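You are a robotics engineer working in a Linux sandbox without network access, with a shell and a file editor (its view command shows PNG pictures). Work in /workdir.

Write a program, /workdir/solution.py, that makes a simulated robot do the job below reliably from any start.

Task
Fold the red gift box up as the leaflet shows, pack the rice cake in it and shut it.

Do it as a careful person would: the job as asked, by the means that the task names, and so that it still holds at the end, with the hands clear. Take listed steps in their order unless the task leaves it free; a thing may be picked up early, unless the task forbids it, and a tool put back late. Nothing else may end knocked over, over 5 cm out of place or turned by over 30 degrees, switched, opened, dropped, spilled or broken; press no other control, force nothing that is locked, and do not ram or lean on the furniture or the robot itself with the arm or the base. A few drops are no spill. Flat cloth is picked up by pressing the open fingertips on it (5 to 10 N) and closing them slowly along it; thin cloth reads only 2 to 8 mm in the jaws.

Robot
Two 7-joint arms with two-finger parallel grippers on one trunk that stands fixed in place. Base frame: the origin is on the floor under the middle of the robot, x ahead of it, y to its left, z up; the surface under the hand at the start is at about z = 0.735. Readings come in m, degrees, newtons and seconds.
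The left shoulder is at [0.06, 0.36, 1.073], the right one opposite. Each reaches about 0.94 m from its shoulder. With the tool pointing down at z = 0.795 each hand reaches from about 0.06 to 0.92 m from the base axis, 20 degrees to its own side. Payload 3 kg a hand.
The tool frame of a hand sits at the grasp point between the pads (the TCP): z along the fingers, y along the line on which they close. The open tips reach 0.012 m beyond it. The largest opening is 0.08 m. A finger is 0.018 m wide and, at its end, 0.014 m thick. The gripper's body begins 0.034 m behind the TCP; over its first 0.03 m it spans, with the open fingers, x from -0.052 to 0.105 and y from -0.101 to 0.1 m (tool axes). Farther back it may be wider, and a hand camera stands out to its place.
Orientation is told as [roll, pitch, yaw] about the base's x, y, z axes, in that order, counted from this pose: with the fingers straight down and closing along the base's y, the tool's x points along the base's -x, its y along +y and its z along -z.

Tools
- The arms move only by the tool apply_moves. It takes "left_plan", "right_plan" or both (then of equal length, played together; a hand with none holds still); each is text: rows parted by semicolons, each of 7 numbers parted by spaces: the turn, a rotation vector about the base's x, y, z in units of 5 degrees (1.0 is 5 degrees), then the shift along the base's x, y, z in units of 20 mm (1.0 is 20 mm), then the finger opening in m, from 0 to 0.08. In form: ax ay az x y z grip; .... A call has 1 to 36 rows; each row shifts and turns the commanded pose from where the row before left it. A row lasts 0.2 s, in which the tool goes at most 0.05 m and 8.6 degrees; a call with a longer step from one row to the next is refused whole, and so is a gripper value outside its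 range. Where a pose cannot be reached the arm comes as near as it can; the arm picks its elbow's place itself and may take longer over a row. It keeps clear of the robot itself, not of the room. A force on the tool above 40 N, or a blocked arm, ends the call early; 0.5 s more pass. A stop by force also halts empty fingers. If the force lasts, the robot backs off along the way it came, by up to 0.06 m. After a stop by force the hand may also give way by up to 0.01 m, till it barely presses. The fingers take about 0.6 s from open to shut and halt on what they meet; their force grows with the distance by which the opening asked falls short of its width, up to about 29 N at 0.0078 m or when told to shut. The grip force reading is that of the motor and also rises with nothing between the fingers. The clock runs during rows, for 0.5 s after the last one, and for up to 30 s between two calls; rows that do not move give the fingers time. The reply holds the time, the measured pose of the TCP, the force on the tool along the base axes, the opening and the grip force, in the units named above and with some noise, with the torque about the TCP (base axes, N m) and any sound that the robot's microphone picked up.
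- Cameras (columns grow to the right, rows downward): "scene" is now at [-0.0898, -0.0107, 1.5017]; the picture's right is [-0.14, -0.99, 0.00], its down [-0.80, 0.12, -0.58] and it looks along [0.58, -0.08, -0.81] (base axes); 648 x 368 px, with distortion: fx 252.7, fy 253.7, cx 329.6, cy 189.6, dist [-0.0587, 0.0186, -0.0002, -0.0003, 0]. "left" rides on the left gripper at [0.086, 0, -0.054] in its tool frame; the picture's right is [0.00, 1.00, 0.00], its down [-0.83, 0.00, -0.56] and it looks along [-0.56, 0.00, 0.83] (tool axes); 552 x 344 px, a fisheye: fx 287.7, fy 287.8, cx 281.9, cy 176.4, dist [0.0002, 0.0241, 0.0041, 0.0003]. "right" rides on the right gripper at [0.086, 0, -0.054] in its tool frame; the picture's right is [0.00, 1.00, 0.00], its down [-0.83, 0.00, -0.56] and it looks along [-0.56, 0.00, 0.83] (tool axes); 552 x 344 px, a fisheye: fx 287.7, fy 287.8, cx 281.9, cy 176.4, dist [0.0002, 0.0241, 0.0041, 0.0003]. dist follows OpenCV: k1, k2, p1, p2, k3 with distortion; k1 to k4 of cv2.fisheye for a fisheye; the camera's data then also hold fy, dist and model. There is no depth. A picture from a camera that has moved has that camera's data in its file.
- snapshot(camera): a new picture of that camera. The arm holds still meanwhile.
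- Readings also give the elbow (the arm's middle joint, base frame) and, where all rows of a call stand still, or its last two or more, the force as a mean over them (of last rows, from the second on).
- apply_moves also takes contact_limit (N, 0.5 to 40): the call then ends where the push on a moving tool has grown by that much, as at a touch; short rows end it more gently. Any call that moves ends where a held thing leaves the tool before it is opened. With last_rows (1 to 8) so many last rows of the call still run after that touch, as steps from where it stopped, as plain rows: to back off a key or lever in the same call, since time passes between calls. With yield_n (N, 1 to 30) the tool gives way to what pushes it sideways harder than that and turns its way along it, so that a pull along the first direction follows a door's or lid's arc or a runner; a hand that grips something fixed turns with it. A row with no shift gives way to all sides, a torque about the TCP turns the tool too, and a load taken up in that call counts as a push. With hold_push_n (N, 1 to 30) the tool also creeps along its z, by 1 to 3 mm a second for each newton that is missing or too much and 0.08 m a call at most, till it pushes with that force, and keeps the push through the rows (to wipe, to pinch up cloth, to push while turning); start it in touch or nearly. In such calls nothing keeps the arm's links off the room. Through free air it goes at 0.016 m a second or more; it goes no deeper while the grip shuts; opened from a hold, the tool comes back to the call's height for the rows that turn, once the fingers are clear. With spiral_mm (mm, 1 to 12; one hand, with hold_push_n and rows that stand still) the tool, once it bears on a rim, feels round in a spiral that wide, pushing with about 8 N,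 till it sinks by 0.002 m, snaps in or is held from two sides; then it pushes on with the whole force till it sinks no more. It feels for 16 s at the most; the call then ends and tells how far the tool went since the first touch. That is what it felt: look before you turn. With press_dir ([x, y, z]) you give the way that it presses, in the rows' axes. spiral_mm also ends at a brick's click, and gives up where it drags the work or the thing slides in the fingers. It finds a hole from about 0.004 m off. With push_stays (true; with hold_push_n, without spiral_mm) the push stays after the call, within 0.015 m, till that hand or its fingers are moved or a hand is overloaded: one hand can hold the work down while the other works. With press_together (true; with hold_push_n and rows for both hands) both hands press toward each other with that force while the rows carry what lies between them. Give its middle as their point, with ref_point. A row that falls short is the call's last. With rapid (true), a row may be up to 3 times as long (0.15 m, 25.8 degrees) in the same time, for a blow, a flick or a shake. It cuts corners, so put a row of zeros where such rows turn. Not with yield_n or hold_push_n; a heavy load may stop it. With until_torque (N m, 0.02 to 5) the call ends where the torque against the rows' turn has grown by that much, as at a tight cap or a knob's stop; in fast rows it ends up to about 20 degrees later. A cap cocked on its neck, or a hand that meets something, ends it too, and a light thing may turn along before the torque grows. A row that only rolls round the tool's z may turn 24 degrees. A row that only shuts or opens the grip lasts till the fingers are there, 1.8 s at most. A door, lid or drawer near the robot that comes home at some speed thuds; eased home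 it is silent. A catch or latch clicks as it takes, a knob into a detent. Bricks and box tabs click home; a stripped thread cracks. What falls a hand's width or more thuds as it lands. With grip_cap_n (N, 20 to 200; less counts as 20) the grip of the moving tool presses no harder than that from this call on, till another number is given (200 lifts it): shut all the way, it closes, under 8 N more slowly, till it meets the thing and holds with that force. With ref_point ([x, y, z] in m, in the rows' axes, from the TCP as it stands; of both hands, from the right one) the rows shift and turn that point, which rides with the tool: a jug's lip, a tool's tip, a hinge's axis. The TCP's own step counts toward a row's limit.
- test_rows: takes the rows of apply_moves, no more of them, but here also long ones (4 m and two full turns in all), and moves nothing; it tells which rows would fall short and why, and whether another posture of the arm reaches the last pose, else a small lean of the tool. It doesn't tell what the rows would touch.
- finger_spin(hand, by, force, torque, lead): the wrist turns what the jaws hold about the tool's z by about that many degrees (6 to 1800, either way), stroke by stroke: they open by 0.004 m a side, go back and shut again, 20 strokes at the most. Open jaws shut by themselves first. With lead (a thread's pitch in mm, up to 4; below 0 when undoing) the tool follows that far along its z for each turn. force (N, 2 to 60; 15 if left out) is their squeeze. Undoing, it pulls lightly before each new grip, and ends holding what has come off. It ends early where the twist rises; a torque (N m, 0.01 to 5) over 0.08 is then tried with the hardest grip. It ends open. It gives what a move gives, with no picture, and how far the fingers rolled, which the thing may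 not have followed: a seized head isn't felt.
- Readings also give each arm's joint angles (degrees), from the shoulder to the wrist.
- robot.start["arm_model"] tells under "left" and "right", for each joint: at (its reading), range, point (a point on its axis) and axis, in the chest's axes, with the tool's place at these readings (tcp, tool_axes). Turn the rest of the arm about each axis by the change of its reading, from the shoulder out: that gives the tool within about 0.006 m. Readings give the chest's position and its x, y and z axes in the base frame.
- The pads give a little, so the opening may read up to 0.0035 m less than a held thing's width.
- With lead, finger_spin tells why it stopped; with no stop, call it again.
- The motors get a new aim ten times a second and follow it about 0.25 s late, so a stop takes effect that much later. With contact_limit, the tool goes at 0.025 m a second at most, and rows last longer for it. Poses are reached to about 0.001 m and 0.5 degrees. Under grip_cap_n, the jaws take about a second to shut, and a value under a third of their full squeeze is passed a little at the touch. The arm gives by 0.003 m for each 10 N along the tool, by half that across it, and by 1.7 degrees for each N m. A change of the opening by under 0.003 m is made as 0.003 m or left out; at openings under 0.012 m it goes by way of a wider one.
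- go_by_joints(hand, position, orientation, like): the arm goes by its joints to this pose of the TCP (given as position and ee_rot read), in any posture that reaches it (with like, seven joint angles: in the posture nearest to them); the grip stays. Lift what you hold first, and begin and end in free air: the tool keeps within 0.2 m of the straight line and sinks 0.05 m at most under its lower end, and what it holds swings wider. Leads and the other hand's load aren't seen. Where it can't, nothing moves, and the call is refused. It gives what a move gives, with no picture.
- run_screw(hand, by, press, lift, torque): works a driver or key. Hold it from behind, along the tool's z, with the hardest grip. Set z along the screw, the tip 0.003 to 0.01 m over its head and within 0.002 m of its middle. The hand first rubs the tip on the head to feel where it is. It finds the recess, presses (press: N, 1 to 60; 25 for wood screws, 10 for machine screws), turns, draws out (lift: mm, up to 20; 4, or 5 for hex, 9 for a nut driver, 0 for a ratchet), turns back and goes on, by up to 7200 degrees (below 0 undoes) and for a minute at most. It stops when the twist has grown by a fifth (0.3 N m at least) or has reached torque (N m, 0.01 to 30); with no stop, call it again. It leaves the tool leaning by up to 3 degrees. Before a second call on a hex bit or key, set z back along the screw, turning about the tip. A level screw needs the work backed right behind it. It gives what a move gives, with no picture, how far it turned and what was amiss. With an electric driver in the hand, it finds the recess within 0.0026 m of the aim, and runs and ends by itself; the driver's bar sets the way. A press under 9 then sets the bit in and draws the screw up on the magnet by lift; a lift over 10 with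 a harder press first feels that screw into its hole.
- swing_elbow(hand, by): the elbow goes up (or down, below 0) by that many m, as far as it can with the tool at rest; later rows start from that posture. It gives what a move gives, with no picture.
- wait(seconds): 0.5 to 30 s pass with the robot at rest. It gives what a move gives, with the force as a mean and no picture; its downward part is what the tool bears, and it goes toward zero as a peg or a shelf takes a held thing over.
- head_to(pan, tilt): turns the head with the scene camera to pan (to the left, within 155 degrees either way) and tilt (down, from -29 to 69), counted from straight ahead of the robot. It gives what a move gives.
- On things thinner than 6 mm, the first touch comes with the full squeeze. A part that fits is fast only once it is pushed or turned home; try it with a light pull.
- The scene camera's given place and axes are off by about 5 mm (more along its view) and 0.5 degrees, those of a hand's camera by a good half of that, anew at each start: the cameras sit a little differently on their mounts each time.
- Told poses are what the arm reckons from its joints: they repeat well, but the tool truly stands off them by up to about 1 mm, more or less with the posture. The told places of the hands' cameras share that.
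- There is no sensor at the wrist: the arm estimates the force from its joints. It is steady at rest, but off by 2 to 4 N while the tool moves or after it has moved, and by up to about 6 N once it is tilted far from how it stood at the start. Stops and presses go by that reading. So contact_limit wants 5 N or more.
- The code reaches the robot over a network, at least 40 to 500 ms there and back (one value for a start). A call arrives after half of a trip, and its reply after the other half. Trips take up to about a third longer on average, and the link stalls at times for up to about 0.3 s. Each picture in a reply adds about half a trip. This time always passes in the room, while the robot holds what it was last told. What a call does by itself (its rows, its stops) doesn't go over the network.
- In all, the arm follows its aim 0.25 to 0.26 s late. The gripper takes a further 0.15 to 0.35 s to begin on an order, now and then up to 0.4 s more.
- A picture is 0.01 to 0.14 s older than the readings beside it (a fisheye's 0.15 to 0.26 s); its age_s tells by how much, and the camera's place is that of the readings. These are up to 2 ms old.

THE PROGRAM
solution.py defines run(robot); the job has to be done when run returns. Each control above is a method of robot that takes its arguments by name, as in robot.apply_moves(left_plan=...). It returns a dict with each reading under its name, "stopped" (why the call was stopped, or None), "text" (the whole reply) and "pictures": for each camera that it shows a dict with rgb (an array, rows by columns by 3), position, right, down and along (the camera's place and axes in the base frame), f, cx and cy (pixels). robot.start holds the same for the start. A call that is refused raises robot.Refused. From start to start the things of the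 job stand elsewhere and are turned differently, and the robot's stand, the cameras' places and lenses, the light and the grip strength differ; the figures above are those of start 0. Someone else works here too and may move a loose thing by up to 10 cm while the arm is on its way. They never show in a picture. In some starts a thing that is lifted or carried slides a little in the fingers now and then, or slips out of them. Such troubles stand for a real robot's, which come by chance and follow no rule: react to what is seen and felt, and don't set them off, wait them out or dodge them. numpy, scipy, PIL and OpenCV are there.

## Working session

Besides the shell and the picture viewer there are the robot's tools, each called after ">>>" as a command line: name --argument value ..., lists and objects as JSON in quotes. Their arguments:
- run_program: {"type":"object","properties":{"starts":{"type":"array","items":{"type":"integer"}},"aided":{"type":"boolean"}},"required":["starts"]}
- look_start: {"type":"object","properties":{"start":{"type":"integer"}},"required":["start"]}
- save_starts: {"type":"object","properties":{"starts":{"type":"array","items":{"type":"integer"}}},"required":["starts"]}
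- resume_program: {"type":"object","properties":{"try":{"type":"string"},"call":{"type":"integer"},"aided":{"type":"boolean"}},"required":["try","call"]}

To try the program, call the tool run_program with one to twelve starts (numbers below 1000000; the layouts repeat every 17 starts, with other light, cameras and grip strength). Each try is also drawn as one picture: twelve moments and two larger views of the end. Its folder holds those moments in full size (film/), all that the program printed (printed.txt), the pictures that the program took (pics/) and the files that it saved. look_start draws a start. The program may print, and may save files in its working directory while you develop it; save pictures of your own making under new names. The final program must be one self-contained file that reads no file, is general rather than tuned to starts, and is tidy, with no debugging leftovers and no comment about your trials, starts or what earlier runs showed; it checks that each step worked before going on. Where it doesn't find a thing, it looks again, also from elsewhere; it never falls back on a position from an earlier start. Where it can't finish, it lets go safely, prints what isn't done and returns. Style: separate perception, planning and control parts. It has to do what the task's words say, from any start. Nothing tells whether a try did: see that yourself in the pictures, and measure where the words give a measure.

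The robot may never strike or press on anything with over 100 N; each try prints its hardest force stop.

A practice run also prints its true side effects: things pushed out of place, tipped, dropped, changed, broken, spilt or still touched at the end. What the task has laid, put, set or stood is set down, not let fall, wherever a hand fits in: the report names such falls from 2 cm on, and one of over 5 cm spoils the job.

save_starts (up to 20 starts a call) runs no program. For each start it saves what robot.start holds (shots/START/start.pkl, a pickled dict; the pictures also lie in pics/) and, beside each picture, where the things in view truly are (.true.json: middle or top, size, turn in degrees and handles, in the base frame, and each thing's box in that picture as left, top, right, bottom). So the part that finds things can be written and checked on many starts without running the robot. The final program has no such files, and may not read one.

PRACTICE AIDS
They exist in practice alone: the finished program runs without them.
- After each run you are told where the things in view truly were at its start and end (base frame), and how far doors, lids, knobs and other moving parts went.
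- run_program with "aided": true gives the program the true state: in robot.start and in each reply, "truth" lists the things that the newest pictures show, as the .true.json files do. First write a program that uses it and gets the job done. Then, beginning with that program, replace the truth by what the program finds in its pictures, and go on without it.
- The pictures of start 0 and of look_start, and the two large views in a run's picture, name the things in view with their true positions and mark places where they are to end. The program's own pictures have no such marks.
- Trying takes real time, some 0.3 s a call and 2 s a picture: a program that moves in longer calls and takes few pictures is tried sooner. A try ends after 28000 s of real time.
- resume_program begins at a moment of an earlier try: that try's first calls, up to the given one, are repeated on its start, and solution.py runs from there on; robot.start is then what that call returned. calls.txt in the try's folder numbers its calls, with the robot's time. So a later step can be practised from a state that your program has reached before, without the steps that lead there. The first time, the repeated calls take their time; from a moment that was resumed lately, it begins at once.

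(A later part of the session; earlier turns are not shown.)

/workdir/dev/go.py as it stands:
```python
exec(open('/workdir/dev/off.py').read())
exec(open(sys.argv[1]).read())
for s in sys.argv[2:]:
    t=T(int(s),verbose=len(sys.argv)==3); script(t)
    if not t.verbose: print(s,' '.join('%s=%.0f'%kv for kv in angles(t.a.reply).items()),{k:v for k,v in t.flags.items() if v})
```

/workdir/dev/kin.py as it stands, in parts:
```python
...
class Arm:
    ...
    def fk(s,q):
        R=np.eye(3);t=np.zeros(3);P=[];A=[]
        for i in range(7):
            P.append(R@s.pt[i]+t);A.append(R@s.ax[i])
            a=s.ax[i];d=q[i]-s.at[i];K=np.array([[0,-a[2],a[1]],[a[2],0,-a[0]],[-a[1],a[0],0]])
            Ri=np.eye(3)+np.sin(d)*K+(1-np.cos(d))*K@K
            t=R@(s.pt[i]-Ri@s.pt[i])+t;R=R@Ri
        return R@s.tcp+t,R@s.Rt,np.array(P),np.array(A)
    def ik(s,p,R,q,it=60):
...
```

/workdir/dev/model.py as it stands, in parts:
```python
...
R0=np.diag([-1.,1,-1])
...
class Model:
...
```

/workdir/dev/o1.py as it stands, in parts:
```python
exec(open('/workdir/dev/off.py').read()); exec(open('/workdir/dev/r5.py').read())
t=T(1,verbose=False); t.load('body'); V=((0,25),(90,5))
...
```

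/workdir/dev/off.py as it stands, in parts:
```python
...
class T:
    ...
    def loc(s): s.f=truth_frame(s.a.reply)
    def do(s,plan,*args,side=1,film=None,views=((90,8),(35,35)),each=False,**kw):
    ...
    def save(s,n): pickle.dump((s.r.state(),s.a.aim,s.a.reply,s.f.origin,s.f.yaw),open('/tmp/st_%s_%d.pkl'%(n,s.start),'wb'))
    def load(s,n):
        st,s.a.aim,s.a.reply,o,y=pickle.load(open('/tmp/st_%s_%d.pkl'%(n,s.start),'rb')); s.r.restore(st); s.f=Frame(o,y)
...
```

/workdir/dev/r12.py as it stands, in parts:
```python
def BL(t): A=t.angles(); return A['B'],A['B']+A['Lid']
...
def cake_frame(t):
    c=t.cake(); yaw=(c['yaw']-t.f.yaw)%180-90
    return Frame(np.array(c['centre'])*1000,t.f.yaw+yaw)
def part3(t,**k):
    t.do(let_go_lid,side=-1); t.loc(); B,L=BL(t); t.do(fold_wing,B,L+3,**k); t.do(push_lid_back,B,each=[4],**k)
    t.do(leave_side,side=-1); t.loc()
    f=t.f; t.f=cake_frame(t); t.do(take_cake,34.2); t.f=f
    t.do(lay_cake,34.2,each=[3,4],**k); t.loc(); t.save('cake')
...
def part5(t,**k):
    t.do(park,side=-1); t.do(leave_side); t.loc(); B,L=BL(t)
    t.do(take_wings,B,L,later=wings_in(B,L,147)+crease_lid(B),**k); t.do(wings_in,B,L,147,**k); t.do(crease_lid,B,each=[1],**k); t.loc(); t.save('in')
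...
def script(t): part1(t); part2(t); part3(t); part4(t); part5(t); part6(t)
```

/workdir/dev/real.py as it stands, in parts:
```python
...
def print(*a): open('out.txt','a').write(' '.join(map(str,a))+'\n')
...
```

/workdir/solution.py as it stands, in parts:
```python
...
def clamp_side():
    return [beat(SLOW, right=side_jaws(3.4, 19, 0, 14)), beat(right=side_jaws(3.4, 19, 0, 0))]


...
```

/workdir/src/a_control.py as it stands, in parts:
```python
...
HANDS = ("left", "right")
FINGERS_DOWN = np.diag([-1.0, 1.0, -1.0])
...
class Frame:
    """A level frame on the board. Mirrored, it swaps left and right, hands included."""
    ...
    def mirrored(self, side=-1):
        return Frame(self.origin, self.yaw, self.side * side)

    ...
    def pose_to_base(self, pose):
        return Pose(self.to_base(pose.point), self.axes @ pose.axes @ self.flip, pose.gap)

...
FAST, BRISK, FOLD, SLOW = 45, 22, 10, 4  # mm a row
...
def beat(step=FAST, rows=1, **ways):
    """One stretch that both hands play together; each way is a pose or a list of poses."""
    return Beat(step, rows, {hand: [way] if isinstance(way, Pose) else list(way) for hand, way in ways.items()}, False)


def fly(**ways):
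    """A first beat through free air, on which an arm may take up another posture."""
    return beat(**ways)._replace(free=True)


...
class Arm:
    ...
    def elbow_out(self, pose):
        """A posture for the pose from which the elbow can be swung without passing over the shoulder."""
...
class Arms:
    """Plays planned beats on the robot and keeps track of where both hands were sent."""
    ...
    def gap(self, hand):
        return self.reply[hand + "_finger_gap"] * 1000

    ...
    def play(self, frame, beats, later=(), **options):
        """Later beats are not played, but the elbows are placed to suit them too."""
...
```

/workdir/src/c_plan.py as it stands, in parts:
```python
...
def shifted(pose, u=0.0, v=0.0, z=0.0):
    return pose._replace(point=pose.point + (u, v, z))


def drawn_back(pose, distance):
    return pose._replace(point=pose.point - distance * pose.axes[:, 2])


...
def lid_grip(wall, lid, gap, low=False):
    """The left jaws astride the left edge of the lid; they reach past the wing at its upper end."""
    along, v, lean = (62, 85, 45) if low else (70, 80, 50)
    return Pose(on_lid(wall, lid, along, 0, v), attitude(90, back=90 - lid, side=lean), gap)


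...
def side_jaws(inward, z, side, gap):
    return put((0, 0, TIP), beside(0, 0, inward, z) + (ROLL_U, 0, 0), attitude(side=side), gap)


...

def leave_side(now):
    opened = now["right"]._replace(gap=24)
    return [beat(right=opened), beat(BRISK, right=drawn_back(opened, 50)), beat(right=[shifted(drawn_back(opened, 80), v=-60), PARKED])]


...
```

```bash
cd /workdir && cat runs/035_start3/out.txt | cut -c1-220; head -c 1500 runs/035_start3/calls.txt
```

```text
3 survey.0 t=10 d[0. 0.] y0 t0 |  | l[-1. -2. -1.] g76 r[ 1.  2. -2.] g76 
7 survey.0 t=14 d[0. 0.] y0 t0 |  | l[-2.  1. -0.] g76 r[ 1.  2. -1.] g76 
12 slide_forward.0 t=18 d[0. 0.] y0 t0 |  | l[-1.  0. -1.] g5 r[ 0.  1. -1.] g4 HOP
13 slide_forward.4 t=21 d[-44.  -2.] y0 t0 |  | l[-0.  0. -2.] g5 r[ 2.  2. -0.] g4 
17 ease_back_crease.7 t=32 d[3. 2.] y0 t0 | B=11 | l[-2. -1. -2.] g24 r[-9.  1. 30.] g76 
18 fold_front_wall.3 t=37 d[6. 2.] y-1 t0 | F=63 B=11 | l[ 1.  1. -3.] g24 r[-4. -1. 27.] g76 
23 hold_side_flap.2 t=42 d[0. 0.] y0 t0 | F=63 B=11 | l[-1.  3. 13.] g46 r[-3. -1. 27.] g76 HOP
26 fold_back_wall.5 t=53 d[-6. -1.] y-1 t0 | F=63 B=62 | l[-4.  4. 14.] g46 r[ 0.  1. -1.] g76 HOP
28 take_front_wall.2 t=57 d[-1.  1.] y0 t0 | F=62 B=60 | l[-1.  0. -2.] g3 r[ 1.  3. -1.] g76 
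29 carry.0 t=59 d[ 75. -30.] y0 t0 | F=62 B=58 | l[-1.  1. -0.] g3 r[-0.  2. -2.] g76 
33 fold_ear.5 t=65 d[0. 0.] y0 t0 | F=62 B=52 rbe=70 | l[ 0. -0. -1.] g3 r[ 0.  0. -0.] g40 
34 fold_ear.5 t=73 d[0. 0.] y0 t0 | F=62 B=52 rfe=68 | l[ 1. -1. -1.] g3 r[ 0. -0. -1.] g40 
35 raise_side.6 t=80 d[0. 0.] y0 t0 | F=62 B=52 ro=45 | l[-1.  2. -1.] g3 r[-1.  1. -1.] g44 
37 take_lid.2 t=86 d[0. 0.] y0 t0 | F=62 B=56 | l[-0.  1. -2.] g3 r[-1.  2. -1.] g3 
38 let_go_front.1 t=88 d[ 0. -1.] y0 t0 | F=62 B=56 | l[-1. -0. -3.] g40 r[-0.  2. -1.] g3 
43 fold_ear.5 t=97 d[0. 0.] y0 t0 | F=57 B=56 lfe=66 | l[-2.  0. -2.] g40 r[-0.  1. -2.] g3 HOP
45 fold_ear.5 t=104 d[-1.  0.] y0 t0 | F=57 B=56 lbe=78 | l[-2.  0. -1.] g40 r[-1.  2. -1.] g3 
46 set_gap.0 t=106 d[-1.  0.] y0 t0 | F=57 B=56 | l[-2.  0. -1.] g40 r[-1.  2. -1.] g30 
49 retake_lid.1 t=107 d[0. 0.] y0 t0 | F=57 B=56 | l[-2.  0. -1.] g40 r[-1.  1. -0.] g3 
52 raise_side.6 t=117 d[0. 0.] y0 t0 | F=57 B=56 lo=45 | l[-1.  2. -4.] g44 r[-0.  1. -0.] g3 HOP
53 swing_lid.0 t=119 d[-5.  1.] y0 t1 | F=57 B=80 Lid=4 rbe=71 | l[-2.  1. -3.] g44 r[-0.  2. -0.] g3 
58 bar_side.7 t=128 d[14. -1.] y-2 t0 | F=84 B=88 Lid=-1 lfe=90 lbe=90 lo=90 lt=90 rbe=70 ro=16 | l[-5.  9. 15.] g0 r[ 4. -1. -3.] g3 
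61 let_go_lid.1 t=131 d[ 0. -1.] y0 t0 | F=84 B=86 | l[-4.  5. 14.] g0 r[-1.  3. -1.] g40 
63 roll_side.4 t=139 d[1. 1.] y0 t0 | F=83 B=83 rfe=89 rbe=89 ro=88 rt=92 ri=54 | l[-3.  2. 12.] g0 r[-0.  1.  0.] g48 
66 seat_side.0 t=141 d[ 1. -2.] y0 t0 | F=83 B=83 ri=72 | l[-2. -1. 12.] g0 r[-2.  7. -2.] g25 
67 seat_side.1 t=142 d[ 1. -4.] y0 t0 | F=83 B=83 lo=88 lt=92 ro=90 rt=70 ri=108 | l[-2. -0. 12.] g0 r[ 0. -5.  2.] g11 
68 seat_side.2 t=144 d[ 1. -4.] y0 t0 | F=83 B=83 | l[-2. -0. 12.] g0 r[ 1. -2.  7.] g11 
69 latch_side.0 t=146 d[ 1. -4.] y0 t0 | F=83 B=83 rt=72 | l[-2.  0. 12.] g0 r[ 1. -4.  5.] g9 
70 latch_side.1 t=146 d[ 1. -4.] y0 t0 | F=83 B=83 | l[-2.  0. 12.] g0 r[-3. -5. 12.] g9 
71 latch_side.2 t=148 d[ 1. -3.] y0 t0 | F=83 B=83 | l[-2.  0. 12.] g0 r[ 0.  0. -3.] g14 
72 latch_side.3 t=149 d[ 1. -3.] y0 t0 | F=83 B=83 ri=106 | l[-2.  0. 12.] g0 r[ 0.  0. -3.] g14 
73 latch_side.0 t=150 d[ 1. -3.] y0 t0 | F=86 B=84 rt=82 ri=98 | l[-3.  1. 12.] g0 r[-1. -2. -0.] g9 heard: click
74 latch_side.1 t=151 d[ 1. -3.] y0 t0 | F=87 B=87 | l[-2.  1. 12.] g0 r[-3. -3. 18.] g9 
75 latch_side.2 t=152 d[ 1. -3.] y0 t0 | F=87 B=87 | l[-2.  1. 13.] g0 r[ 1.  1. -2.] g14 
76 latch_side.3 t=153 d[ 1. -3.] y0 t0 | F=87 B=87 | l[-2.  1. 13.] g0 r[ 1.  1. -2.] g14 
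77 clamp_side.1 t=155 d[ 1. -2.] y0 t0 | F=87 B=88 | l[-1.  1. 13.] g0 r[ 0.  1. -1.] g9 
78 leave_side.2 t=159 d[ 1. -2.] y0 t0 | F=88 B=88 ri=97 | l[-1.  1. 12.] g0 r[ 0.  2. -1.] g40 
80 take_lid.2 t=166 d[0. 0.] y0 t0 | F=88 B=88 | l[-2.  1. 13.] g0 r[-1. -0. -0.] g3 
81 lift_bar.1 t=168 d[ 0. -1.] y0 t0 | F=88 B=88 lfe=83 lo=47 lt=54 | l[-1. -0. -1.] g0 r[-1.  3. -1.] g3 
84 roll_side.4 t=176 d[1. 1.] y0 t0 | F=88 B=88 lfe=89 lo=88 lt=98 li=44 | l[ 1. -0. -0.] g48 r[-1.  2. -1.] g3 
87 seat_side.0 t=178 d[-0.  3.] y-1 t1 | F=88 B=88 li=64 | l[ 1. -5. -2.] g24 r[-3.  5. -2.] g3 
89 seat_side.1 t=181 d[ 2. -1.] y-1 t0 | F=88 B=88 lt=70 li=108 | l[-2.  1. -2.] g11 r[ 0. -1. -0.] g3 
90 seat_side.2 t=183 d[ 2. -1.] y-1 t0 | F=88 B=88 | l[-2. -1.  4.] g11 r[-0. -0. -0.] g3 
91 latch_side.0 t=184 d[ 2. -1.] y-1 t0 | F=88 B=88 lt=73 | l[-1. -1.  5.] g9 r[ 0.  1. -1.] g3 
92 latch_side.1 t=185 d[ 2. -1.] y-1 t0 | F=88 B=88 | l[-3.  1. 10.] g9 r[ 1.  1. -1.] g3 
93 latch_side.2 t=186 d[ 1. -1.] y0 t0 | F=88 B=88 lt=76 li=103 | l[-1. -1. -1.] g14 r[-0.  2. -0.] g3 
94 latch_side.3 t=187 d[ 1. -1.] y0 t0 | F=88 B=88 | l[-1. -1. -1.] g14 r[ 0.  2. -1.] g3 
95 latch_side.0 t=189 d[ 1. -1.] y0 t0 | F=89 B=88 lt=82 li=98 | l[-1.  0.  4.] g9 r[-2.  4. -2.] g3 heard: click
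96 latch_side.1 t=190 d[ 1. -1.] y0 t0 | F=89 B=88 | l[-3.  1. 10.] g9 r[-2.  4. -2.] g3 
97 latch_side.2 t=191 d[ 1. -1.] y0 t0 | F=89 B=88 | l[-1.  0.  0.] g14 r[-3.  2. -2.] g3 
98 latch_side.3 t=192 d[ 1. -1.] y0 t0 | F=89 B=88 | l[-1.  0. -0.] g14 r[-3.  2. -2.] g3 
99 clamp_side.1 t=193 d[1. 0.] y0 t0 | F=89 B=88 | l[ 0. -1. -0.] g9 r[-2.  3. -1.] g3 
103 let_go_lid.1 t=196 d[0. 0.] y0 t0 | F=89 B=89 | l[ 0.  0. -1.] g9 r[-1.  3. -1.] g40 
106 push_lid_back.3 t=204 d[-0.  1.] y0 t0 | F=89 B=87 Lid=-102 T=-2 | l[-1.  1. -2.] g9 r[-0.  0.  0.] g0 HOP
107 push_lid_back.5 t=209 d[0. 0.] y0 t0 | F=89 B=89 Lid=-54 | l[-2.  1. -2.] g9 r[-1.  0. -0.] g40 
108 leave_side.2 t=213 d[0. 0.] y0 t0 | F=89 B=89 | l[-1. -1. -0.] g40 r[-1.  3. -1.] g40 
111 take_cake.5 t=219 d[-298.  -82.] y-58 t0 | F=89 B=89 | l[ 0. -0. -4.] g36 r[ 2.  2. -3.] g40 
113 lay_cake.2 t=224 d[0. 0.] y0 t0 | F=89 B=89 | l[-1. -0. -4.] g36 r[-2.  1. -1.] g40 
114 lay_cake.3 t=225 d[-1.  1.] y0 t0 | F=88 B=88 | l[-1. -1. -2.] g47 r[-1.  1. -2.] g40 
115 lay_cake.4 t=226 d[-0.  1.] y0 t0 | F=89 B=89 | l[-1.  0. -2.] g48 r[-0. -0. -2.] g40 
116 park.0 t=228 d[-0.  1.] y0 t0 | F=89 B=89 | l[-2.  1. -2.] g40 r[-2.  2.  0.] g40 
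120 take_open_lid.2 t=237 d[0. 0.] y0 t0 | F=89 B=89 | l[-2.  1. -2.] g40 r[-3.  3. -2.] g3 
121 set_lid.0 t=239 d[1. 0.] y0 t0 | F=89 B=91 Lid=25 | l[-2.  0. -3.] g40 r[-3.  3. -3.] g3 
122 set_lid.1 t=241 d[1. 0.] y0 t0 | F=89 B=91 Lid=2 | l[-3. -0. -2.] g40 r[-2.  2.  0.] g3 
125 fold_wing.5 t=248 d[1. 0.] y0 t0 | F=89 B=90 lw=75 | l[-3. -1. -1.] g60 r[-3. -0. -1.] g3 
126 fold_tuck.3 t=254 d[-3. -2.] y2 t0 | F=89 B=90 T=130 rw=3 | l[-4. -0.  4.] g76 r[-0.  4. -1.] g3 
127 fold_tuck.4 t=256 d[ 0. -1.] y0 t0 | F=89 B=90 T=66 rw=0 | l[-3. -1. -2.] g76 r[-1. -0.  0.] g3 
132 take_side_wall.2 t=264 d[-0.  1.] y0 t0 | F=89 B=90 lo=90 | l[2. 1. 3.] g10 r[-1. -1. -1.] g3 HOP
133 let_go_lid.1 t=265 d[-1. -0.] y0 t0 | F=89 B=90 | l[1. 1. 1.] g10 r[-2.  2. -1.] g40 
137 fold_wing.3 t=275 d[-0.  1.] y0 t0 | F=89 B=90 rw=143 | l[1. 1. 1.] g10 r[-2. -0.  1.] g60 
138 fold_wing.5 t=277 d[-1. -0.] y0 t0 | F=89 B=90 Lid=-3 rw=73 | l[1. 0. 1.] g10 r[-2.  1. -2.] g60 
141 park.0 t=279 d[0. 0.] y0 t0 | F=89 B=90 | l[ 1. -1.  1.] g10 r[-2.  2. -1.] g40 
142 leave_side.2 t=283 d[0. 0.] y0 t0 | F=89 B=90 | l[-2. -1. -2.] g39 r[ 1.  2. -1.] g40 
147 take_wings.2 t=291 d[0. 0.] y0 t0 | F=89 B=90 Lid=2 lw=113 rw=104 | l[-3.  1. -2.] g36 r[-0. -1. -2.] g35 HOP
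148 wings_in.0 t=294 d[-4.  1.] y-1 t0 | F=89 B=91 Lid=29 | l[-1.  1. -2.] g35 r[ 0.  0. -0.] g35 
150 wings_in.0 t=296 d[-4.  1.] y-1 t0 | F=89 B=91 Lid=55 lw=115 | l[-1.  2.  1.] g35 r[1. 0. 2.] g35 
151 crease_lid.0 t=298 d[-5. -0.] y-1 t0 | F=90 B=91 Lid=82 T=63 lw=89 rw=89 | l[-1.  0.  3.] g35 r[0. 1. 4.] g35 
152 crease_lid.1 t=299 d[-5. -0.] y-1 t0 | F=90 B=91 Lid=34 lw=87 rw=87 | l[-2.  1. -2.] g35 r[-1.  1. -2.] g35 
153 crease_lid.2 t=300 d[-5. -0.] y-1 t0 | F=90 B=91 | l[-1. -1. -2.] g35 r[ 0.  0. -2.] g35 
157 hold_wall_top.2 t=306 d[3. 1.] y2 t0 | F=90 B=90 Lid=41 | l[-2.  0. -3.] g35 r[-0.  4. 16.] g40 
162 take_ridge.1 t=313 d[3. 1.] y2 t0 | F=90 B=90 | l[-2.  1. -1.] g56 r[-1.  4. 16.] g40 HOP
163 take_ridge.2 t=317 d[3. 1.] y2 t0 | F=90 B=90 Lid=57 T=115 | l[-5. -0. -1.] g56 r[ 0.  4. 15.] g40 
166 lower_lid.0 t=318 d[3. 1.] y1 t0 | F=90 B=90 | l[-3. -1. -0.] g45 r[ 0.  4. 15.] g40 
167 lower_lid.1 t=319 d[3. 1.] y1 t0 | F=90 B=91 Lid=66 T=124 | l[ 1. -1.  0.] g32 r[-0.  4. 16.] g40 
168 lower_lid.2 t=320 d[3. 1.] y2 t0 | F=90 B=91 Lid=71 T=122 | l[-0.  3.  3.] g32 r[-0.  4. 15.] g40 
171 tuck_in.0 t=324 d[3. 1.] y2 t0 | F=89 B=91 Lid=85 T=94 lw=89 rw=89 | l[-1. -0.  4.] g31 r[0. 2. 2.] g40 
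172 press_lid.0 t=325 d[5. 1.] y1 t0 | F=89 B=91 Lid=88 T=91 | l[-7. -0.  1.] g31 r[0. 1. 1.] g40 
173 press_lid.2 t=327 d[6. 1.] y0 t0 | F=89 B=91 Lid=92 T=88 | l[-6.  0.  4.] g30 r[0. 1. 1.] g40 
174 press_lid.4 t=329 d[6. 1.] y0 t0 | F=89 B=91 | l[-1. -0. -3.] g31 r[-0.  1.  1.] g40 
178 park.0 t=331 d[6. 1.] y0 t0 | F=89 B=91 | l[-2. -0. -3.] g31 r[-0.  2. -1.] g40 
179 park.0 t=334 d[6. 1.] y0 t0 | F=89 B=91 | l[-3.  0. -2.] g40 r[0. 1. 0.] g40 
1 2.2 s go_by_joints
2 8.8 s go_by_joints
3 10.3 s apply_moves
4 10.4 s snapshot
5 10.6 s snapshot
6 10.7 s snapshot
7 13.7 s apply_moves
8 13.8 s snapshot
9 13.9 s snapshot
10 14.1 s snapshot
11 15.5 s swing_elbow
12 17.6 s apply_moves
13 21.1 s apply_moves
14 21.1 s snapshot
15 21.3 s snapshot
16 29.7 s apply_moves
17 31.8 s apply_moves
18 37.3 s apply_moves
19 37.4 s snapshot
20 37.6 s snapshot
21 38.9 s swing_elbow
22 40.9 s apply_moves
23 42.3 s apply_moves
24 44.6 s apply_moves
25 46.3 s swing_elbow
26 53.3 s apply_moves
27 53.4 s snapshot
28 57.3 s apply_moves
29 58.7 s apply_moves
30 58.8 s snapshot
31 58.9 s snapshot
32 60.8 s apply_moves
33 65.3 s apply_moves
34 72.9 s apply_moves
35 79.7 s apply_moves
36 79.8 s snapshot
37 85.5 s apply_moves
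38 88.3 s apply_moves
39 88.4 s snapshot
40 88.5 s snapshot
41 89.9 s swing_elbow
42 92.5 s apply_moves
43 97.0 s apply_moves
44 99.8 s apply_moves
45 104.5 s apply_moves
46 105.7 s apply_moves
47 105.8 s snapshot
48 106.0 s snapshot
49 107.4 s apply_moves
50 109.3 s swing_elbow
51 111.3 s apply_moves
52 116.7 s apply_moves
53 118.7 s apply_moves
54 118.8 s snapshot
55 119.0 s snapshot
56 119.1 s snapshot
57 127.1 s apply_moves
58 128.5 s apply_moves
59 128.6 s snapshot
60 128.7 s snapshot
61 131.4 s apply_moves
62 131.5 s snapshot
63 139.4 s apply_moves
64 139.5 s snapshot
65 139.6 s snapshot
66 140.9 s apply_moves
67 142.5 s apply_moves
68 143.9 s apply_moves
69 145.5 s apply_moves
70 146.3 s apply_moves
71 148.0 s apply_move
```

```bash
cd /workdir && cat > dev/kinrobot.py <<'E'
"""kinematics-only robot"""
import numpy as np,pickle
from scipy.spatial.transform import Rotation as Rot
from kin import Arm as KArm
from model import Model,Refused,R0
class Kin:
    Refused=Refused
    def __init__(s,start,O,yaw):
        D=pickle.load(open('/workdir/shots/%d/start.pkl'%start,'rb')); s.O=np.array(O)/1000; s.yaw=yaw; s.arm={h:KArm(h) for h in('left','right')}
        s.q={h:np.radians(D[h+'_joint angles']) for h in s.arm}; s.gap={h:.08 for h in s.arm}; s.t=0; s.log={}
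        s.cmd={h:(np.array(D[h+'_position']),Rot.from_euler('xyz',D[h+'_ee_rot'],degrees=True).as_matrix()) for h in s.arm}
        s.start=s.reply(); s.start.update({k:D[k] for k in('arm_model','chest position','chest axes')})
    capsules=Model.capsules
    def low(s,k,v): s.log[k]=min(s.log.get(k,99),v)
    def track(s,hands):
        for h in hands:
            a=s.arm[h]; p,R=s.cmd[h]; q,e=a.ik(p,R@R0,s.q[h],30); s.q[h]=q
            mg=np.degrees(np.minimum(q-a.rng[:,0],a.rng[:,1]-q))
            if e>1e-3: s.low('reach'+h[0],-e*1000)
            if mg.min()<4: s.low('q%d%s'%(mg.argmin()+1,h[0]),mg.min())
        t=np.linspace(0,1,7)[:,None]; S=[]
        for h in s.cmd:
            C=s.capsules(h); S.append((np.vstack([a+(b-a)*t for a,b,r in C]),np.repeat([r for a,b,r in C],7)))
        dist=(np.linalg.norm(S[0][0][:,None]-S[1][0][None],axis=2)-S[0][1][:,None]-S[1][1][None]).min()
        if dist<0.012: s.low('arms',dist*1000)
        B=Rot.from_euler('z',s.yaw,degrees=True).as_matrix()
        for h,(pts,r) in zip('lr',S):
            L=(pts-s.O)@B; e=np.clip((L[:,0]-.267)*.585+L[:,2]*.811,0,.327)
            dd=np.sqrt((L[:,0]-.267-e*.585)**2+(L[:,2]-e*.811)**2+np.clip(np.abs(L[:,1])-.21,0,None)**2)-r
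            if dd.min()<0.012: s.low('leaf'+h,dd.min()*1000)
    def apply_moves(s,left_plan=None,right_plan=None,**kw):
        rows={h:[np.array(r.split(),float) for r in p.split(';')] for h,p in (('left',left_plan),('right',right_plan)) if p}
        for k in range(len(next(iter(rows.values())))):
            for h in rows:
                r=rows[h][k]; p,R=s.cmd[h]; s.cmd[h]=(p+r[3:6]*.02,Rot.from_rotvec(r[:3]*5,degrees=True).as_matrix()@R); s.gap[h]=r[6]
            s.track(rows); s.t+=.2
        s.t+=.8; return s.reply()
    def go_by_joints(s,hand,position,orientation,like):
        s.cmd[hand]=(np.array(position),Rot.from_euler('xyz',orientation,degrees=True).as_matrix()); s.q[hand]=np.radians(like); s.track([hand]); s.t+=3; return s.reply()
    def swing_elbow(s,hand,by):
        a=s.arm[hand]; q=s.q[hand]; p,R=s.cmd[hand]; z0=a.fk(q)[2][3,2]
        for _ in range(100):
            pp,RR,P,A=a.fk(q); J=np.vstack([np.cross(A,pp-P).T,A.T]); n=np.linalg.svd(J)[2][-1]; dz=(np.cross(A[:3],P[3]-P[:3])[:,2]*n[:3]).sum(); need=z0+by-P[3,2]
            if abs(need)<1e-3: break
            q=a.ik(p,R@R0,q+n*np.clip(need/dz,-.06,.06))[0]
        s.q[hand]=q; s.track([hand]); s.t+=1.5; return s.reply()
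    def reply(s):
        r={'stopped':None,'time_s':s.t,'pictures':{},'text':''}
        for h in s.cmd: r.update({h+'_position':s.cmd[h][0].tolist(),h+'_ee_rot':Rot.from_matrix(s.cmd[h][1]).as_euler('xyz',degrees=True).tolist(),h+'_force':[0,0,0],h+'_finger_gap':s.gap[h],h+'_grip_force':0,h+'_joint angles':np.degrees(s.q[h]).tolist()})
        return r
E
cat > dev/reach.py <<'E'
"""reach.py record | map first last x,y[,yaw] ...: arm flags per step at workplaces"""
exec(open('/workdir/dev/off.py').read())
from kinrobot import Kin
if sys.argv[1]=='record':
    exec(open('/workdir/dev/r12.py').read()); t=T(8,verbose=False); REC=[]; do=t.do
    def rec(plan,*args,side=1,**k):
        f=t.f.mirrored(side); beats=plan(t.now(f),*args) if 'now' in plan.__code__.co_varnames[:1] else plan(*args)
        REC.append((plan.__name__,side,beats,list(k.get('later',[])),t.now(t.f))); do(plan,*args,side=side,**k)
    t.do=rec; script(t); pickle.dump(REC,open('/tmp/rec.pkl','wb')); print([(i,r[0]) for i,r in enumerate(REC)])
else:
    REC=pickle.load(open('/tmp/rec.pkl','rb'))[int(sys.argv[2]):int(sys.argv[3])+1]
    for w in sys.argv[4:]:
        x,y,yaw=([float(a) for a in w.split(',')]+[0])[:3]; f=Frame((x,y,744),yaw); r=Kin(8,(x+500,y,744),yaw); a=Arms(r); out=[]
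        for h in HANDS:
            p=f.pose_to_base(REC[0][4][h]); q=a.arm[h].elbow_out(p)[0]; r.go_by_joints(h,p.point/1000,Rotation.from_matrix(p.axes@FINGERS_DOWN).as_euler('xyz',degrees=True),np.degrees(q)); a.aim[h]=p
        a.reply=r.reply()
        for n,side,beats,later,now in REC:
            if n=='take_cake': continue
            r.log={}; a.play(f.mirrored(side),beats,later)
            if r.log: out.append(n+':'+','.join('%s=%.0f'%kv for kv in r.log.items()))
        print(w,' '.join(out),flush=True)
E
time python3 dev/reach.py record
```

```text
[(0, 'survey'), (1, 'survey'), (2, 'slide_forward'), (3, 'ease_back_crease'), (4, 'fold_front_wall'), (5, 'hold_side_flap'), (6, 'fold_back_wall'), (7, 'take_front_wall'), (8, 'carry'), (9, 'fold_ear'), (10, 'fold_ear'), (11, 'raise_side'), (12, 'take_lid'), (13, 'let_go_front'), (14, 'fold_ear'), (15, 'fold_ear'), (16, 'set_gap'), (17, 'retake_lid'), (18, 'raise_side'), (19, 'swing_lid'), (20, 'bar_side'), (21, 'let_go_lid'), (22, 'roll_side'), (23, 'seat_side'), (24, 'squeeze_side'), (25, 'press_side'), (26, 'squeeze_side'), (27, 'leave_side'), (28, 'take_lid'), (29, 'lift_bar'), (30, 'roll_side'), (31, 'seat_side'), (32, 'squeeze_side'), (33, 'press_side'), (34, 'squeeze_side'), (35, 'let_go_lid'), (36, 'fold_wing'), (37, 'push_lid_back'), (38, 'leave_side'), (39, 'take_cake'), (40, 'lay_cake'), (41, 'take_lid'), (42, 'set_lid'), (43, 'fold_tuck'), (44, 'take_side_wall'), (45, 'let_go_lid'), (46, 'fold_wing'), (47, 'park'), (48, 'leave_side'), (49, 'take_wings'), (50, 'wings_in'), (51, 'crease_lid'), (52, 'hold_wall_top'), (53, 'take_ridge'), (54, 'lower_lid'), (55, 'tuck_in'), (56, 'press_lid'), (57, 'park'), (58, 'park')]
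real	0m46.979s
user	0m46.337s
sys	0m0.225s
```

```bash
cd /workdir && export OMP_NUM_THREADS=1 OPENBLAS_NUM_THREADS=1; time (python3 dev/reach.py map 9 58 370,-260 370,-170 370,-80 420,-260 420,-170 420,-80 > /tmp/a.txt & python3 dev/reach.py map 9 58 470,-260 470,-170 470,-80 520,-260 520,-170 520,-80 > /tmp/b.txt; wait); cat /tmp/a.txt /tmp/b.txt
```

```text
370,-260 fold_ear:q4r=0 fold_ear:q7l=2 set_lid:q6l=0,reachl=-24 take_side_wall:q4r=0,reachr=-213,q1r=0 fold_wing:q6l=2 leave_side:q4r=0,reachr=-202,q1r=0,q6r=2 take_wings:reachr=-929,q1r=0,q6r=0,q2r=0 wings_in:reachr=-553,q2r=0,arms=-17 crease_lid:reachr=-480,q2r=0,arms=-12 hold_wall_top:reachr=-684,q2r=0,q4r=0,q7r=0 take_ridge:arms=-45 lower_lid:arms=10 tuck_in:arms=6 press_lid:arms=-20 park:reachr=-444,q7r=0,arms=-78,q2r=0 park:arms=-68
370,-170 fold_ear:q4r=0 fold_ear:q7l=0 take_side_wall:q4r=0,reachr=-332,q1r=0 leave_side:q4r=0,reachr=-141,q1r=0,q6r=0 take_wings:reachr=-828,q1r=0,q6r=0,q2r=0 wings_in:reachr=-483,q2r=0 crease_lid:reachr=-363,q2r=0 hold_wall_top:reachr=-364,q2r=0 take_ridge:arms=-18 lower_lid:arms=-12 tuck_in:arms=-12 park:reachr=-431,q2r=0,arms=-81 park:arms=-8
370,-80 fold_ear:q7r=0,reachr=-6,q2r=0 raise_side:q7r=4 fold_ear:q7l=0 bar_side:q4l=2 take_lid:q7l=0 take_side_wall:q4r=0,reachr=-34,q7r=0 fold_wing:q4l=3 park:q4l=2 leave_side:q7r=0,q4r=0,reachr=-90
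420,-260 take_lid:q7l=0,reachl=-2 set_lid:q6l=2 take_side_wall:q4r=0,reachr=-92 leave_side:q4r=0,reachr=-2
420,-170 fold_ear:q7l=4 take_lid:q7l=3 take_side_wall:q4r=0,reachr=-46,q7r=4 leave_side:q4r=0,reachr=-4
420,-80 take_side_wall:q7r=4 leave_side:q7r=4,q4r=2
470,-260 take_lid:q7l=0,reachl=-6 take_side_wall:q4r=3
470,-170 take_lid:q7l=0 set_lid:q6l=2
470,-80 
520,-260 take_lid:q7l=0,reachl=-22
520,-170 take_lid:q7l=0,reachl=-6
520,-80 take_lid:q7l=0,reachl=-2
real	0m47.230s
user	1m22.306s
sys	0m0.233s
```

```bash
cd /workdir && grep -A14 take_open_lid runs/035_start10/out.txt | cut -c1-200; grep -h "fold_wing" runs/03[24]*/out.txt | cut -c1-200; cat dev/r11.py | sed -n 18,45p
```

```text
123 take_open_lid.2 t=283 d[0. 0.] y0 t1 | F=89 B=89 | l[ 1. -2. -2.] g40 r[-2. -1.  0.] g3 HOP HOP
124 set_lid.0 t=286 d[2. 0.] y0 t2 | F=89 B=91 Lid=23 | l[ 2. -1. -2.] g40 r[ 3.  0. -1.] g3 
125 set_lid.1 t=287 d[3. 0.] y0 t2 | F=89 B=91 Lid=-0 | l[ 2. -2. -1.] g40 r[-1. -1. -2.] g3 
131 fold_wing.5 t=302 d[-5. -3.] y1 t1 | F=89 B=90 Lid=2 | l[ 2. -1. -2.] g60 r[ 1. -1. -2.] g3 HOP HOP left hand out of reach, approached as far as the arm can: row 1
134 fold_tuck.3 t=311 d[-4. -1.] y1 t1 | F=89 B=90 T=132 | l[-0. -2.  4.] g76 r[-0.  0. -3.] g3 HOP
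135 fold_tuck.4 t=313 d[-2. -1.] y0 t1 | F=89 B=90 T=68 | l[ 2. -0. -1.] g76 r[-0. -2.  0.] g3 
140 take_side_wall.2 t=323 d[-1. -1.] y0 t1 | F=89 B=90 lo=90 | l[0. 2. 1.] g10 r[-0. -4. -1.] g3 HOP
142 let_go_lid.1 t=327 d[-1. -1.] y0 t0 | F=89 B=90 | l[ 1. -0.  0.] g10 r[ 0. -0. -1.] g40 HOP
146 fold_wing.3 t=339 d[1. 1.] y1 t0 | F=89 B=91 rw=144 rt=86 ri=93 | l[2. 1. 1.] g10 r[-1. -1.  1.] g60 
147 fold_wing.5 t=341 d[1. 0.] y1 t0 | F=89 B=90 Lid=-3 rw=74 | l[ 2. -0.  1.] g10 r[-0.  2.  2.] g60 
150 park.0 t=344 d[0. 0.] y0 t0 | F=89 B=90 | l[ 1. -0.  1.] g10 r[-2. -0. -1.] g40 
151 leave_side.2 t=348 d[0. 0.] y0 t0 | F=89 B=90 | l[ 0.  0. -3.] g40 r[-1.  0.  0.] g40 
156 take_wings.2 t=358 d[-1.  3.] y0 t0 | F=89 B=90 Lid=1 rw=106 | l[-0. -1. -2.] g35 r[-2. -0. -1.] g35 HOP
157 wings_in.0 t=360 d[-2.  4.] y-1 t0 | F=89 B=91 Lid=29 lw=-5 rw=101 | l[1. 2. 2.] g35 r[0. 0. 0.] g35 
159 wings_in.0 t=362 d[-1.  4.] y-3 t0 | F=89 B=91 Lid=58 lw=-13 lt=85 li=94 | l[0. 0. 5.] g36 r[-1. -2. -0.] g35 
97 fold_wing.5 t=206 d[0. 0.] y0 t1 | F=89 B=73 Lid=16 lfe=89 lbe=89 lw=68 lo=90 lt=80 li=99 rfe=89 rbe=89 rw=-19 ro=90 rt=84 ri=96 | l[-0.  0.  0.] g60 r[-2. -0. -1.] g3 
104 fold_wing.5 t=225 d[-47.  28.] y-16 t0 | F=89 B=73 T=58 lfe=89 lbe=89 lw=68 lo=90 lt=80 li=99 rfe=89 rbe=89 rw=-7 ro=90 rt=84 ri=96 | l[ 0. -0. -1.] g76 r[-2.  1.  0.] g60 
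100 fold_wing.5 t=210 d[-36.  -2.] y4 t0 | F=58 B=80 Lid=15 lo=43 rbe=70 rw=-1 ro=36 rt=48 ri=59 | l[ 0. -0. -1.] g60 r[-2.  1.  1.] g3 HOP HOP
98 fold_wing.5 t=207 d[-26.  -2.] y3 t4 | B=72 Lid=-1 rbe=69 rw=-0 | l[-3. -0.  0.] g60 r[-2.  0. -1.] g3 HOP
105 fold_wing.5 t=226 d[-14.   1.] y2 t0 | F=24 B=68 | l[ 0. -0. -0.] g76 r[-1.  1. -1.] g60 
102 fold_wing.5 t=232 d[1. 1.] y-1 t1 | F=89 B=91 | l[1. 3. 2.] g60 r[ 2. -0. -0.] g3 HOP
110 fold_wing.5 t=254 d[14. 30.] y-27 t0 | F=89 B=90 Lid=10 T=93 | l[1. 1. 2.] g76 r[ 3. -0.  1.] g60 HOP
def part2(t,lid=85):
    t.do(swing_lid,lid-t.B,side=-1); t.loc(); t.snap(); t.save('swung')
    t.do(bar_side,side=-1); t.loc(); t.snap('left','right')
    t.do(let_go_lid,side=-1); t.snap('right')
    t.do(roll_side); t.loc(); latch(t,1); t.do(leave_side); t.snap('right'); t.loc()
    t.do(take_lid,t.angles()['B'],True,side=-1); t.do(lift_bar,side=-1); t.loc(); t.snap('left','right'); t.save('half')
    t.do(roll_side,side=-1); t.loc(); latch(t,-1); t.loc(); t.snap(); t.save('body')
def cake_frame(t):
    c=t.cake(); yaw=(c['yaw']-t.f.yaw)%180-90
    return Frame(np.array(c['centre'])*1000,t.f.yaw+yaw)
def part3(t,**k):
    t.do(let_go_lid,side=-1); t.loc(); t.do(push_lid_back,t.angles()['B'],each=[4],**k)
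    t.do(leave_side,side=-1); t.loc(); t.snap('right','left')
    f=t.f; t.f=cake_frame(t); t.do(take_cake,34.2); t.f=f; t.snap('left')
    t.do(lay_cake,34.2,each=[3,4],**k); t.do(park,side=-1); t.snap('right','left'); t.loc(); t.save('cake')
def part4(t,**k):
    A=t.angles(); B=A['B']; L=B+A['Lid']
    t.do(take_open_lid,B,L,side=-1,later=[beat(left=lid_grip(115,0,True))],**k); t.loc()
    t.do(set_lid,B,L,[(88,116),(88,92)],side=-1,each=True,**k); t.loc(); t.snap('right','left'); t.save('up')
    A=t.angles(); B=A['B']; L=B+A['Lid']
    t.do(fold_wing,B,L,side=-1,**k); t.do(fold_tuck,B,L,each=[4],**k); t.loc(); t.snap('right','left'); t.save('tuck')
    t.do(take_side_wall,**k); t.do(let_go_lid,side=-1); t.loc(); t.snap('right','left'); A=t.angles(); B=A['B']; L=B+A['Lid']
    t.do(fold_wing,B,L+3,each=[4],**k); t.loc(); t.snap('right','left'); t.save('wings')
def part5(t,**k):
    t.do(park); t.do(leave_side,side=-1); t.loc(); t.snap('left','right'); A=t.angles(); B=A['B']; L=B+A['Lid']
    t.do(take_wings,B,L,later=wings_in(B,L,147),**k); t.do(wings_in,B,L,120,**k); t.snap('left'); t.do(wings_in,B,120,147,**k); t.do(crease_lid,B,each=True,**k); t.loc(); t.snap(); t.save('in')
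def part6(t,**k):
    A=t.angles(); B=A['B']; L=B+A['Lid']; k=dict(k,side=-1)
```

```bash
cd /workdir && export OMP_NUM_THREADS=1 OPENBLAS_NUM_THREADS=1
python3 - <<'E'
s=open('src/c_plan.py').read()
s=s.replace('''def leave_side(now):''','''def clamp_side(now):
    grip = side_jaws(4, 26, 0, 32)
    return [fly(right=[shifted(drawn_back(now["right"], 20), u=-60), drawn_back(grip, 70)]), beat(BRISK, right=grip), beat(right=grip._replace(gap=0))]


def leave_side(now):''')
open('src/c_plan.py','w').write(s)
s=open('dev/r12.py').read()
a=s.index('def part3'); b=s.index('def part5')
s=s[:a]+'''def part3(t,**k):
    t.do(let_go_lid,side=-1); t.do(leave_side,side=-1); t.loc(); t.do(clamp_side); t.loc()
    B,L=BL(t); t.do(fold_wing,B,L+3,side=-1,**k); t.do(push_lid_back,B,each=[4],side=-1,**k)
    t.do(leave_side); t.loc()
    f=t.f; t.f=cake_frame(t); t.do(take_cake,34.2); t.f=f
    t.do(lay_cake,34.2,each=[3,4],**k); t.do(park,side=-1); t.loc(); t.save('cake')
def part4(t,**k):
    B,L=BL(t); t.do(take_lid,B,L,True,later=[beat(left=lid_grip(88,115,0,True))],side=-1,**k); t.loc()
    t.do(set_lid,B,L,[(88,112),(88,89)],side=-1,**k); t.loc(); t.save('up')
    t.do(fold_tuck,*BL(t),**k); t.loc(); t.save('tuck')
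    t.do(take_side_wall,**k); t.do(let_go_lid,side=-1); t.loc(); B,L=BL(t)
    t.do(fold_wing,B,L+3,**k); t.loc(); t.save('wings')
'''+s[b:].replace("t.do(park,side=-1); t.do(leave_side); t.loc()","t.do(park); t.do(leave_side,side=-1); t.loc()")
open('dev/r13.py','w').write(s)
E
sed -i 's/r12.py/r13.py/' dev/reach.py
(python3 dev/go.py dev/r13.py 8 > /tmp/a.txt &  python3 dev/reach.py record; wait); tail -32 /tmp/a.txt | cut -c1-200
```

```text
[(0, 'survey'), (1, 'survey'), (2, 'slide_forward'), (3, 'ease_back_crease'), (4, 'fold_front_wall'), (5, 'hold_side_flap'), (6, 'fold_back_wall'), (7, 'take_front_wall'), (8, 'carry'), (9, 'fold_ear'), (10, 'fold_ear'), (11, 'raise_side'), (12, 'take_lid'), (13, 'let_go_front'), (14, 'fold_ear'), (15, 'fold_ear'), (16, 'set_gap'), (17, 'retake_lid'), (18, 'raise_side'), (19, 'swing_lid'), (20, 'bar_side'), (21, 'let_go_lid'), (22, 'roll_side'), (23, 'seat_side'), (24, 'squeeze_side'), (25, 'press_side'), (26, 'squeeze_side'), (27, 'leave_side'), (28, 'take_lid'), (29, 'lift_bar'), (30, 'roll_side'), (31, 'seat_side'), (32, 'squeeze_side'), (33, 'press_side'), (34, 'squeeze_side'), (35, 'let_go_lid'), (36, 'leave_side'), (37, 'clamp_side'), (38, 'fold_wing'), (39, 'push_lid_back'), (40, 'leave_side'), (41, 'take_cake'), (42, 'lay_cake'), (43, 'park'), (44, 'take_lid'), (45, 'set_lid'), (46, 'fold_tuck'), (47, 'take_side_wall'), (48, 'let_go_lid'), (49, 'fold_wing'), (50, 'park'), (51, 'leave_side'), (52, 'take_wings'), (53, 'wings_in'), (54, 'crease_lid'), (55, 'hold_wall_top'), (56, 'take_ridge'), (57, 'lower_lid'), (58, 'tuck_in'), (59, 'press_lid'), (60, 'park'), (61, 'park')]
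squeeze_side t=168 d[ 1. -1.] y-0.1 t1 |  | Ltip+/lo=33 Ltip-/li=31
let_go_lid t=169 d[ 0. -1.] y0.1 t1 |  | 
leave_side t=173 d[ 0. -0.] y0.1 t0 |  | 
clamp_side t=178 d[65. 68.] y0.2 t0 | Lid=84 T=7 lw=-18 lt=92 rw=-18 rt=92 | Rbody/T=31 lt/lw=20 rt/rw=21
fold_wing t=185 d[1. 0.] y0.2 t1 |  | !q2l=1 !reachl=96 HSl=1 Lbody/board=45 Rbody/T=3 TROUBLE stopped in row 5: force on the tool passed its limit (left hand)
push_lid_back.0 t=196 d[1. 0.] y0.5 t3 | T=5 | !q2l=1 !reachl=32 HSl=1
push_lid_back.4 t=200 d[1. 1.] y0.7 t4 |  | !q2l=1 !q4l=1 !reachl=532
leave_side t=204 d[-16.  12.] y13.3 t88 | B=88 Lid=41 T=1 lw=-4 lt=90 rw=-4 rt=90 | !q2l=1 !reachl=530
take_cake t=211 d[366. -66.] y78.9 t87 |  | !q2l=1 !reachl=546 Ltip+/core=10 Ltip-/core=10
lay_cake.0 t=216 d[  7. -80.] y-3.9 t89 | F=89 B=90 | !q2l=1 !reachl=572 B/Ltip-=36 B/cake=25 B/lt=13 B/rt=13 Ltip-/core=18 TROUBLE stopped in row 4: force on the tool passed its limit (left hand)
lay_cake.3 t=218 d[  6. -80.] y156.6 t90 |  | !leafl=12 !q2l=1 !reachl=521 B/Ltip-=43 B/cake=4 F/lt=17 F/rt=17 Ltip+/core=1 TROUBLE stopped in row 2: force on the tool passed its limit (left hand)
lay_cake.4 t=219 d[  4. -80.] y-186.7 t93 | Lid=39 | !leafl=11 !q2l=1 !reachl=528 B/Ltip-=10
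park t=221 d[  7. -81.] y-5.1 t88 | F=88 B=88 Lid=41 | !q2l=1 !reachl=540 Ltip+/core=4 Ltip-/core=4
take_lid t=229 d[ 6. 14.] y0.6 t89 |  | !q2l=1 !reachl=540 HSr=1 Rtip-/ro=39 rbe/ro=6 TROUBLE stopped in row 4: force on the tool passed its limit (right hand)
set_lid t=232 d[1. 0.] y0.4 t88 |  | !q2l=1 !reachl=542 Rtip-/ro=1
fold_tuck t=238 d[0. 0.] y-0.1 t87 |  | !leafl=7 !q2l=1 !reachl=540 B/Ltip-=16
take_side_wall t=243 d[ 6. -0.] y2.2 t90 | F=90 | !q2l=1 !reachl=592 B/lt=21 B/rt=21 F/lt=14 F/rt=14 Lid/Ltip-=24 TROUBLE stopped in row 4: force on the tool passed its limit (left hand)
let_go_lid t=244 d[ 6. -0.] y1.9 t90 |  | !q2l=1 !reachl=577 B/cake=1 Lid/Ltip-=3
fold_wing t=258 d[ 5. 40.] y-3.6 t88 |  | !q2l=1 !reachl=564 HSr=1 Lid/Ltip+=1 Rbody/board=39 Rtip-/ro=7 TROUBLE stopped in row 4: force on the tool passed its limit (right hand)
park t=261 d[ 0. -0.] y-0.0 t88 |  | !q2l=1 !reachl=454 Lid/Ltip-=1
leave_side t=265 d[1. 0.] y-0.0 t87 |  | !q2l=1 !reachl=634
take_wings t=272 d[ -7. -12.] y-4.3 t89 |  | !q2l=1 !reachl=644 B/Rtip-=27 HSr=1 Ltip+/core=7 Ltip+/lo=12 Ltip-/core=18 cake/floor=12 cake/leaf=1 cake/lo=7
wings_in t=274 d[ -7. -12.] y-1.4 t89 |  | !q2l=1 !reachl=393 B/Rtip-=38 Ltip+/lo=20 TROUBLE stopped in row 3: force on the tool passed its limit (right hand)
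crease_lid.0 t=277 d[ -8. -16.] y-82.1 t89 |  | !q2l=1 !reachl=387 Ltip+/lo=4 TROUBLE stopped in row 4: force on the tool passed its limit (right hand)
crease_lid.1 t=279 d[-10. -19.] y-86.2 t89 |  | !q2l=1 !reachl=378 TROUBLE stopped in row 4: force on the tool passed its limit (right hand)
hold_wall_top t=285 d[-54. -89.] y80.7 t89 |  | !leafl=4 !q2l=1 !reachl=369 B/Rtip+=26 B/Rtip-=17 B/lt=8 B/rt=8 F/lt=10 F/rt=10 HSr=1 TROUBLE stopped in row 5: force on the tool passed its limit (righ
take_ridge t=296 d[-54. -89.] y80.6 t89 |  | !leafl=4 !q2l=1 !reachl=391 B/Rtip+=3
lower_lid t=298 d[-54. -89.] y80.6 t89 |  | !q2l=1 !reachl=304
tuck_in t=300 d[-54. -89.] y80.6 t89 |  | !q2l=1 !reachl=300
press_lid t=303 d[-54. -89.] y80.6 t89 |  | !q2l=1 !reachl=268
park t=305 d[-54. -88.] y80.9 t88 |  | !q2l=1 !q4r=1 !reachl=268 !reachr=101
park t=308 d[-54. -88.] y80.9 t87 |  | !q2l=1 !q4r=1 !reachl=289 !reachr=99 Lcam/leaf=127 TROUBLE stopped in row 4: force on the tool passed its limit (left hand)
```

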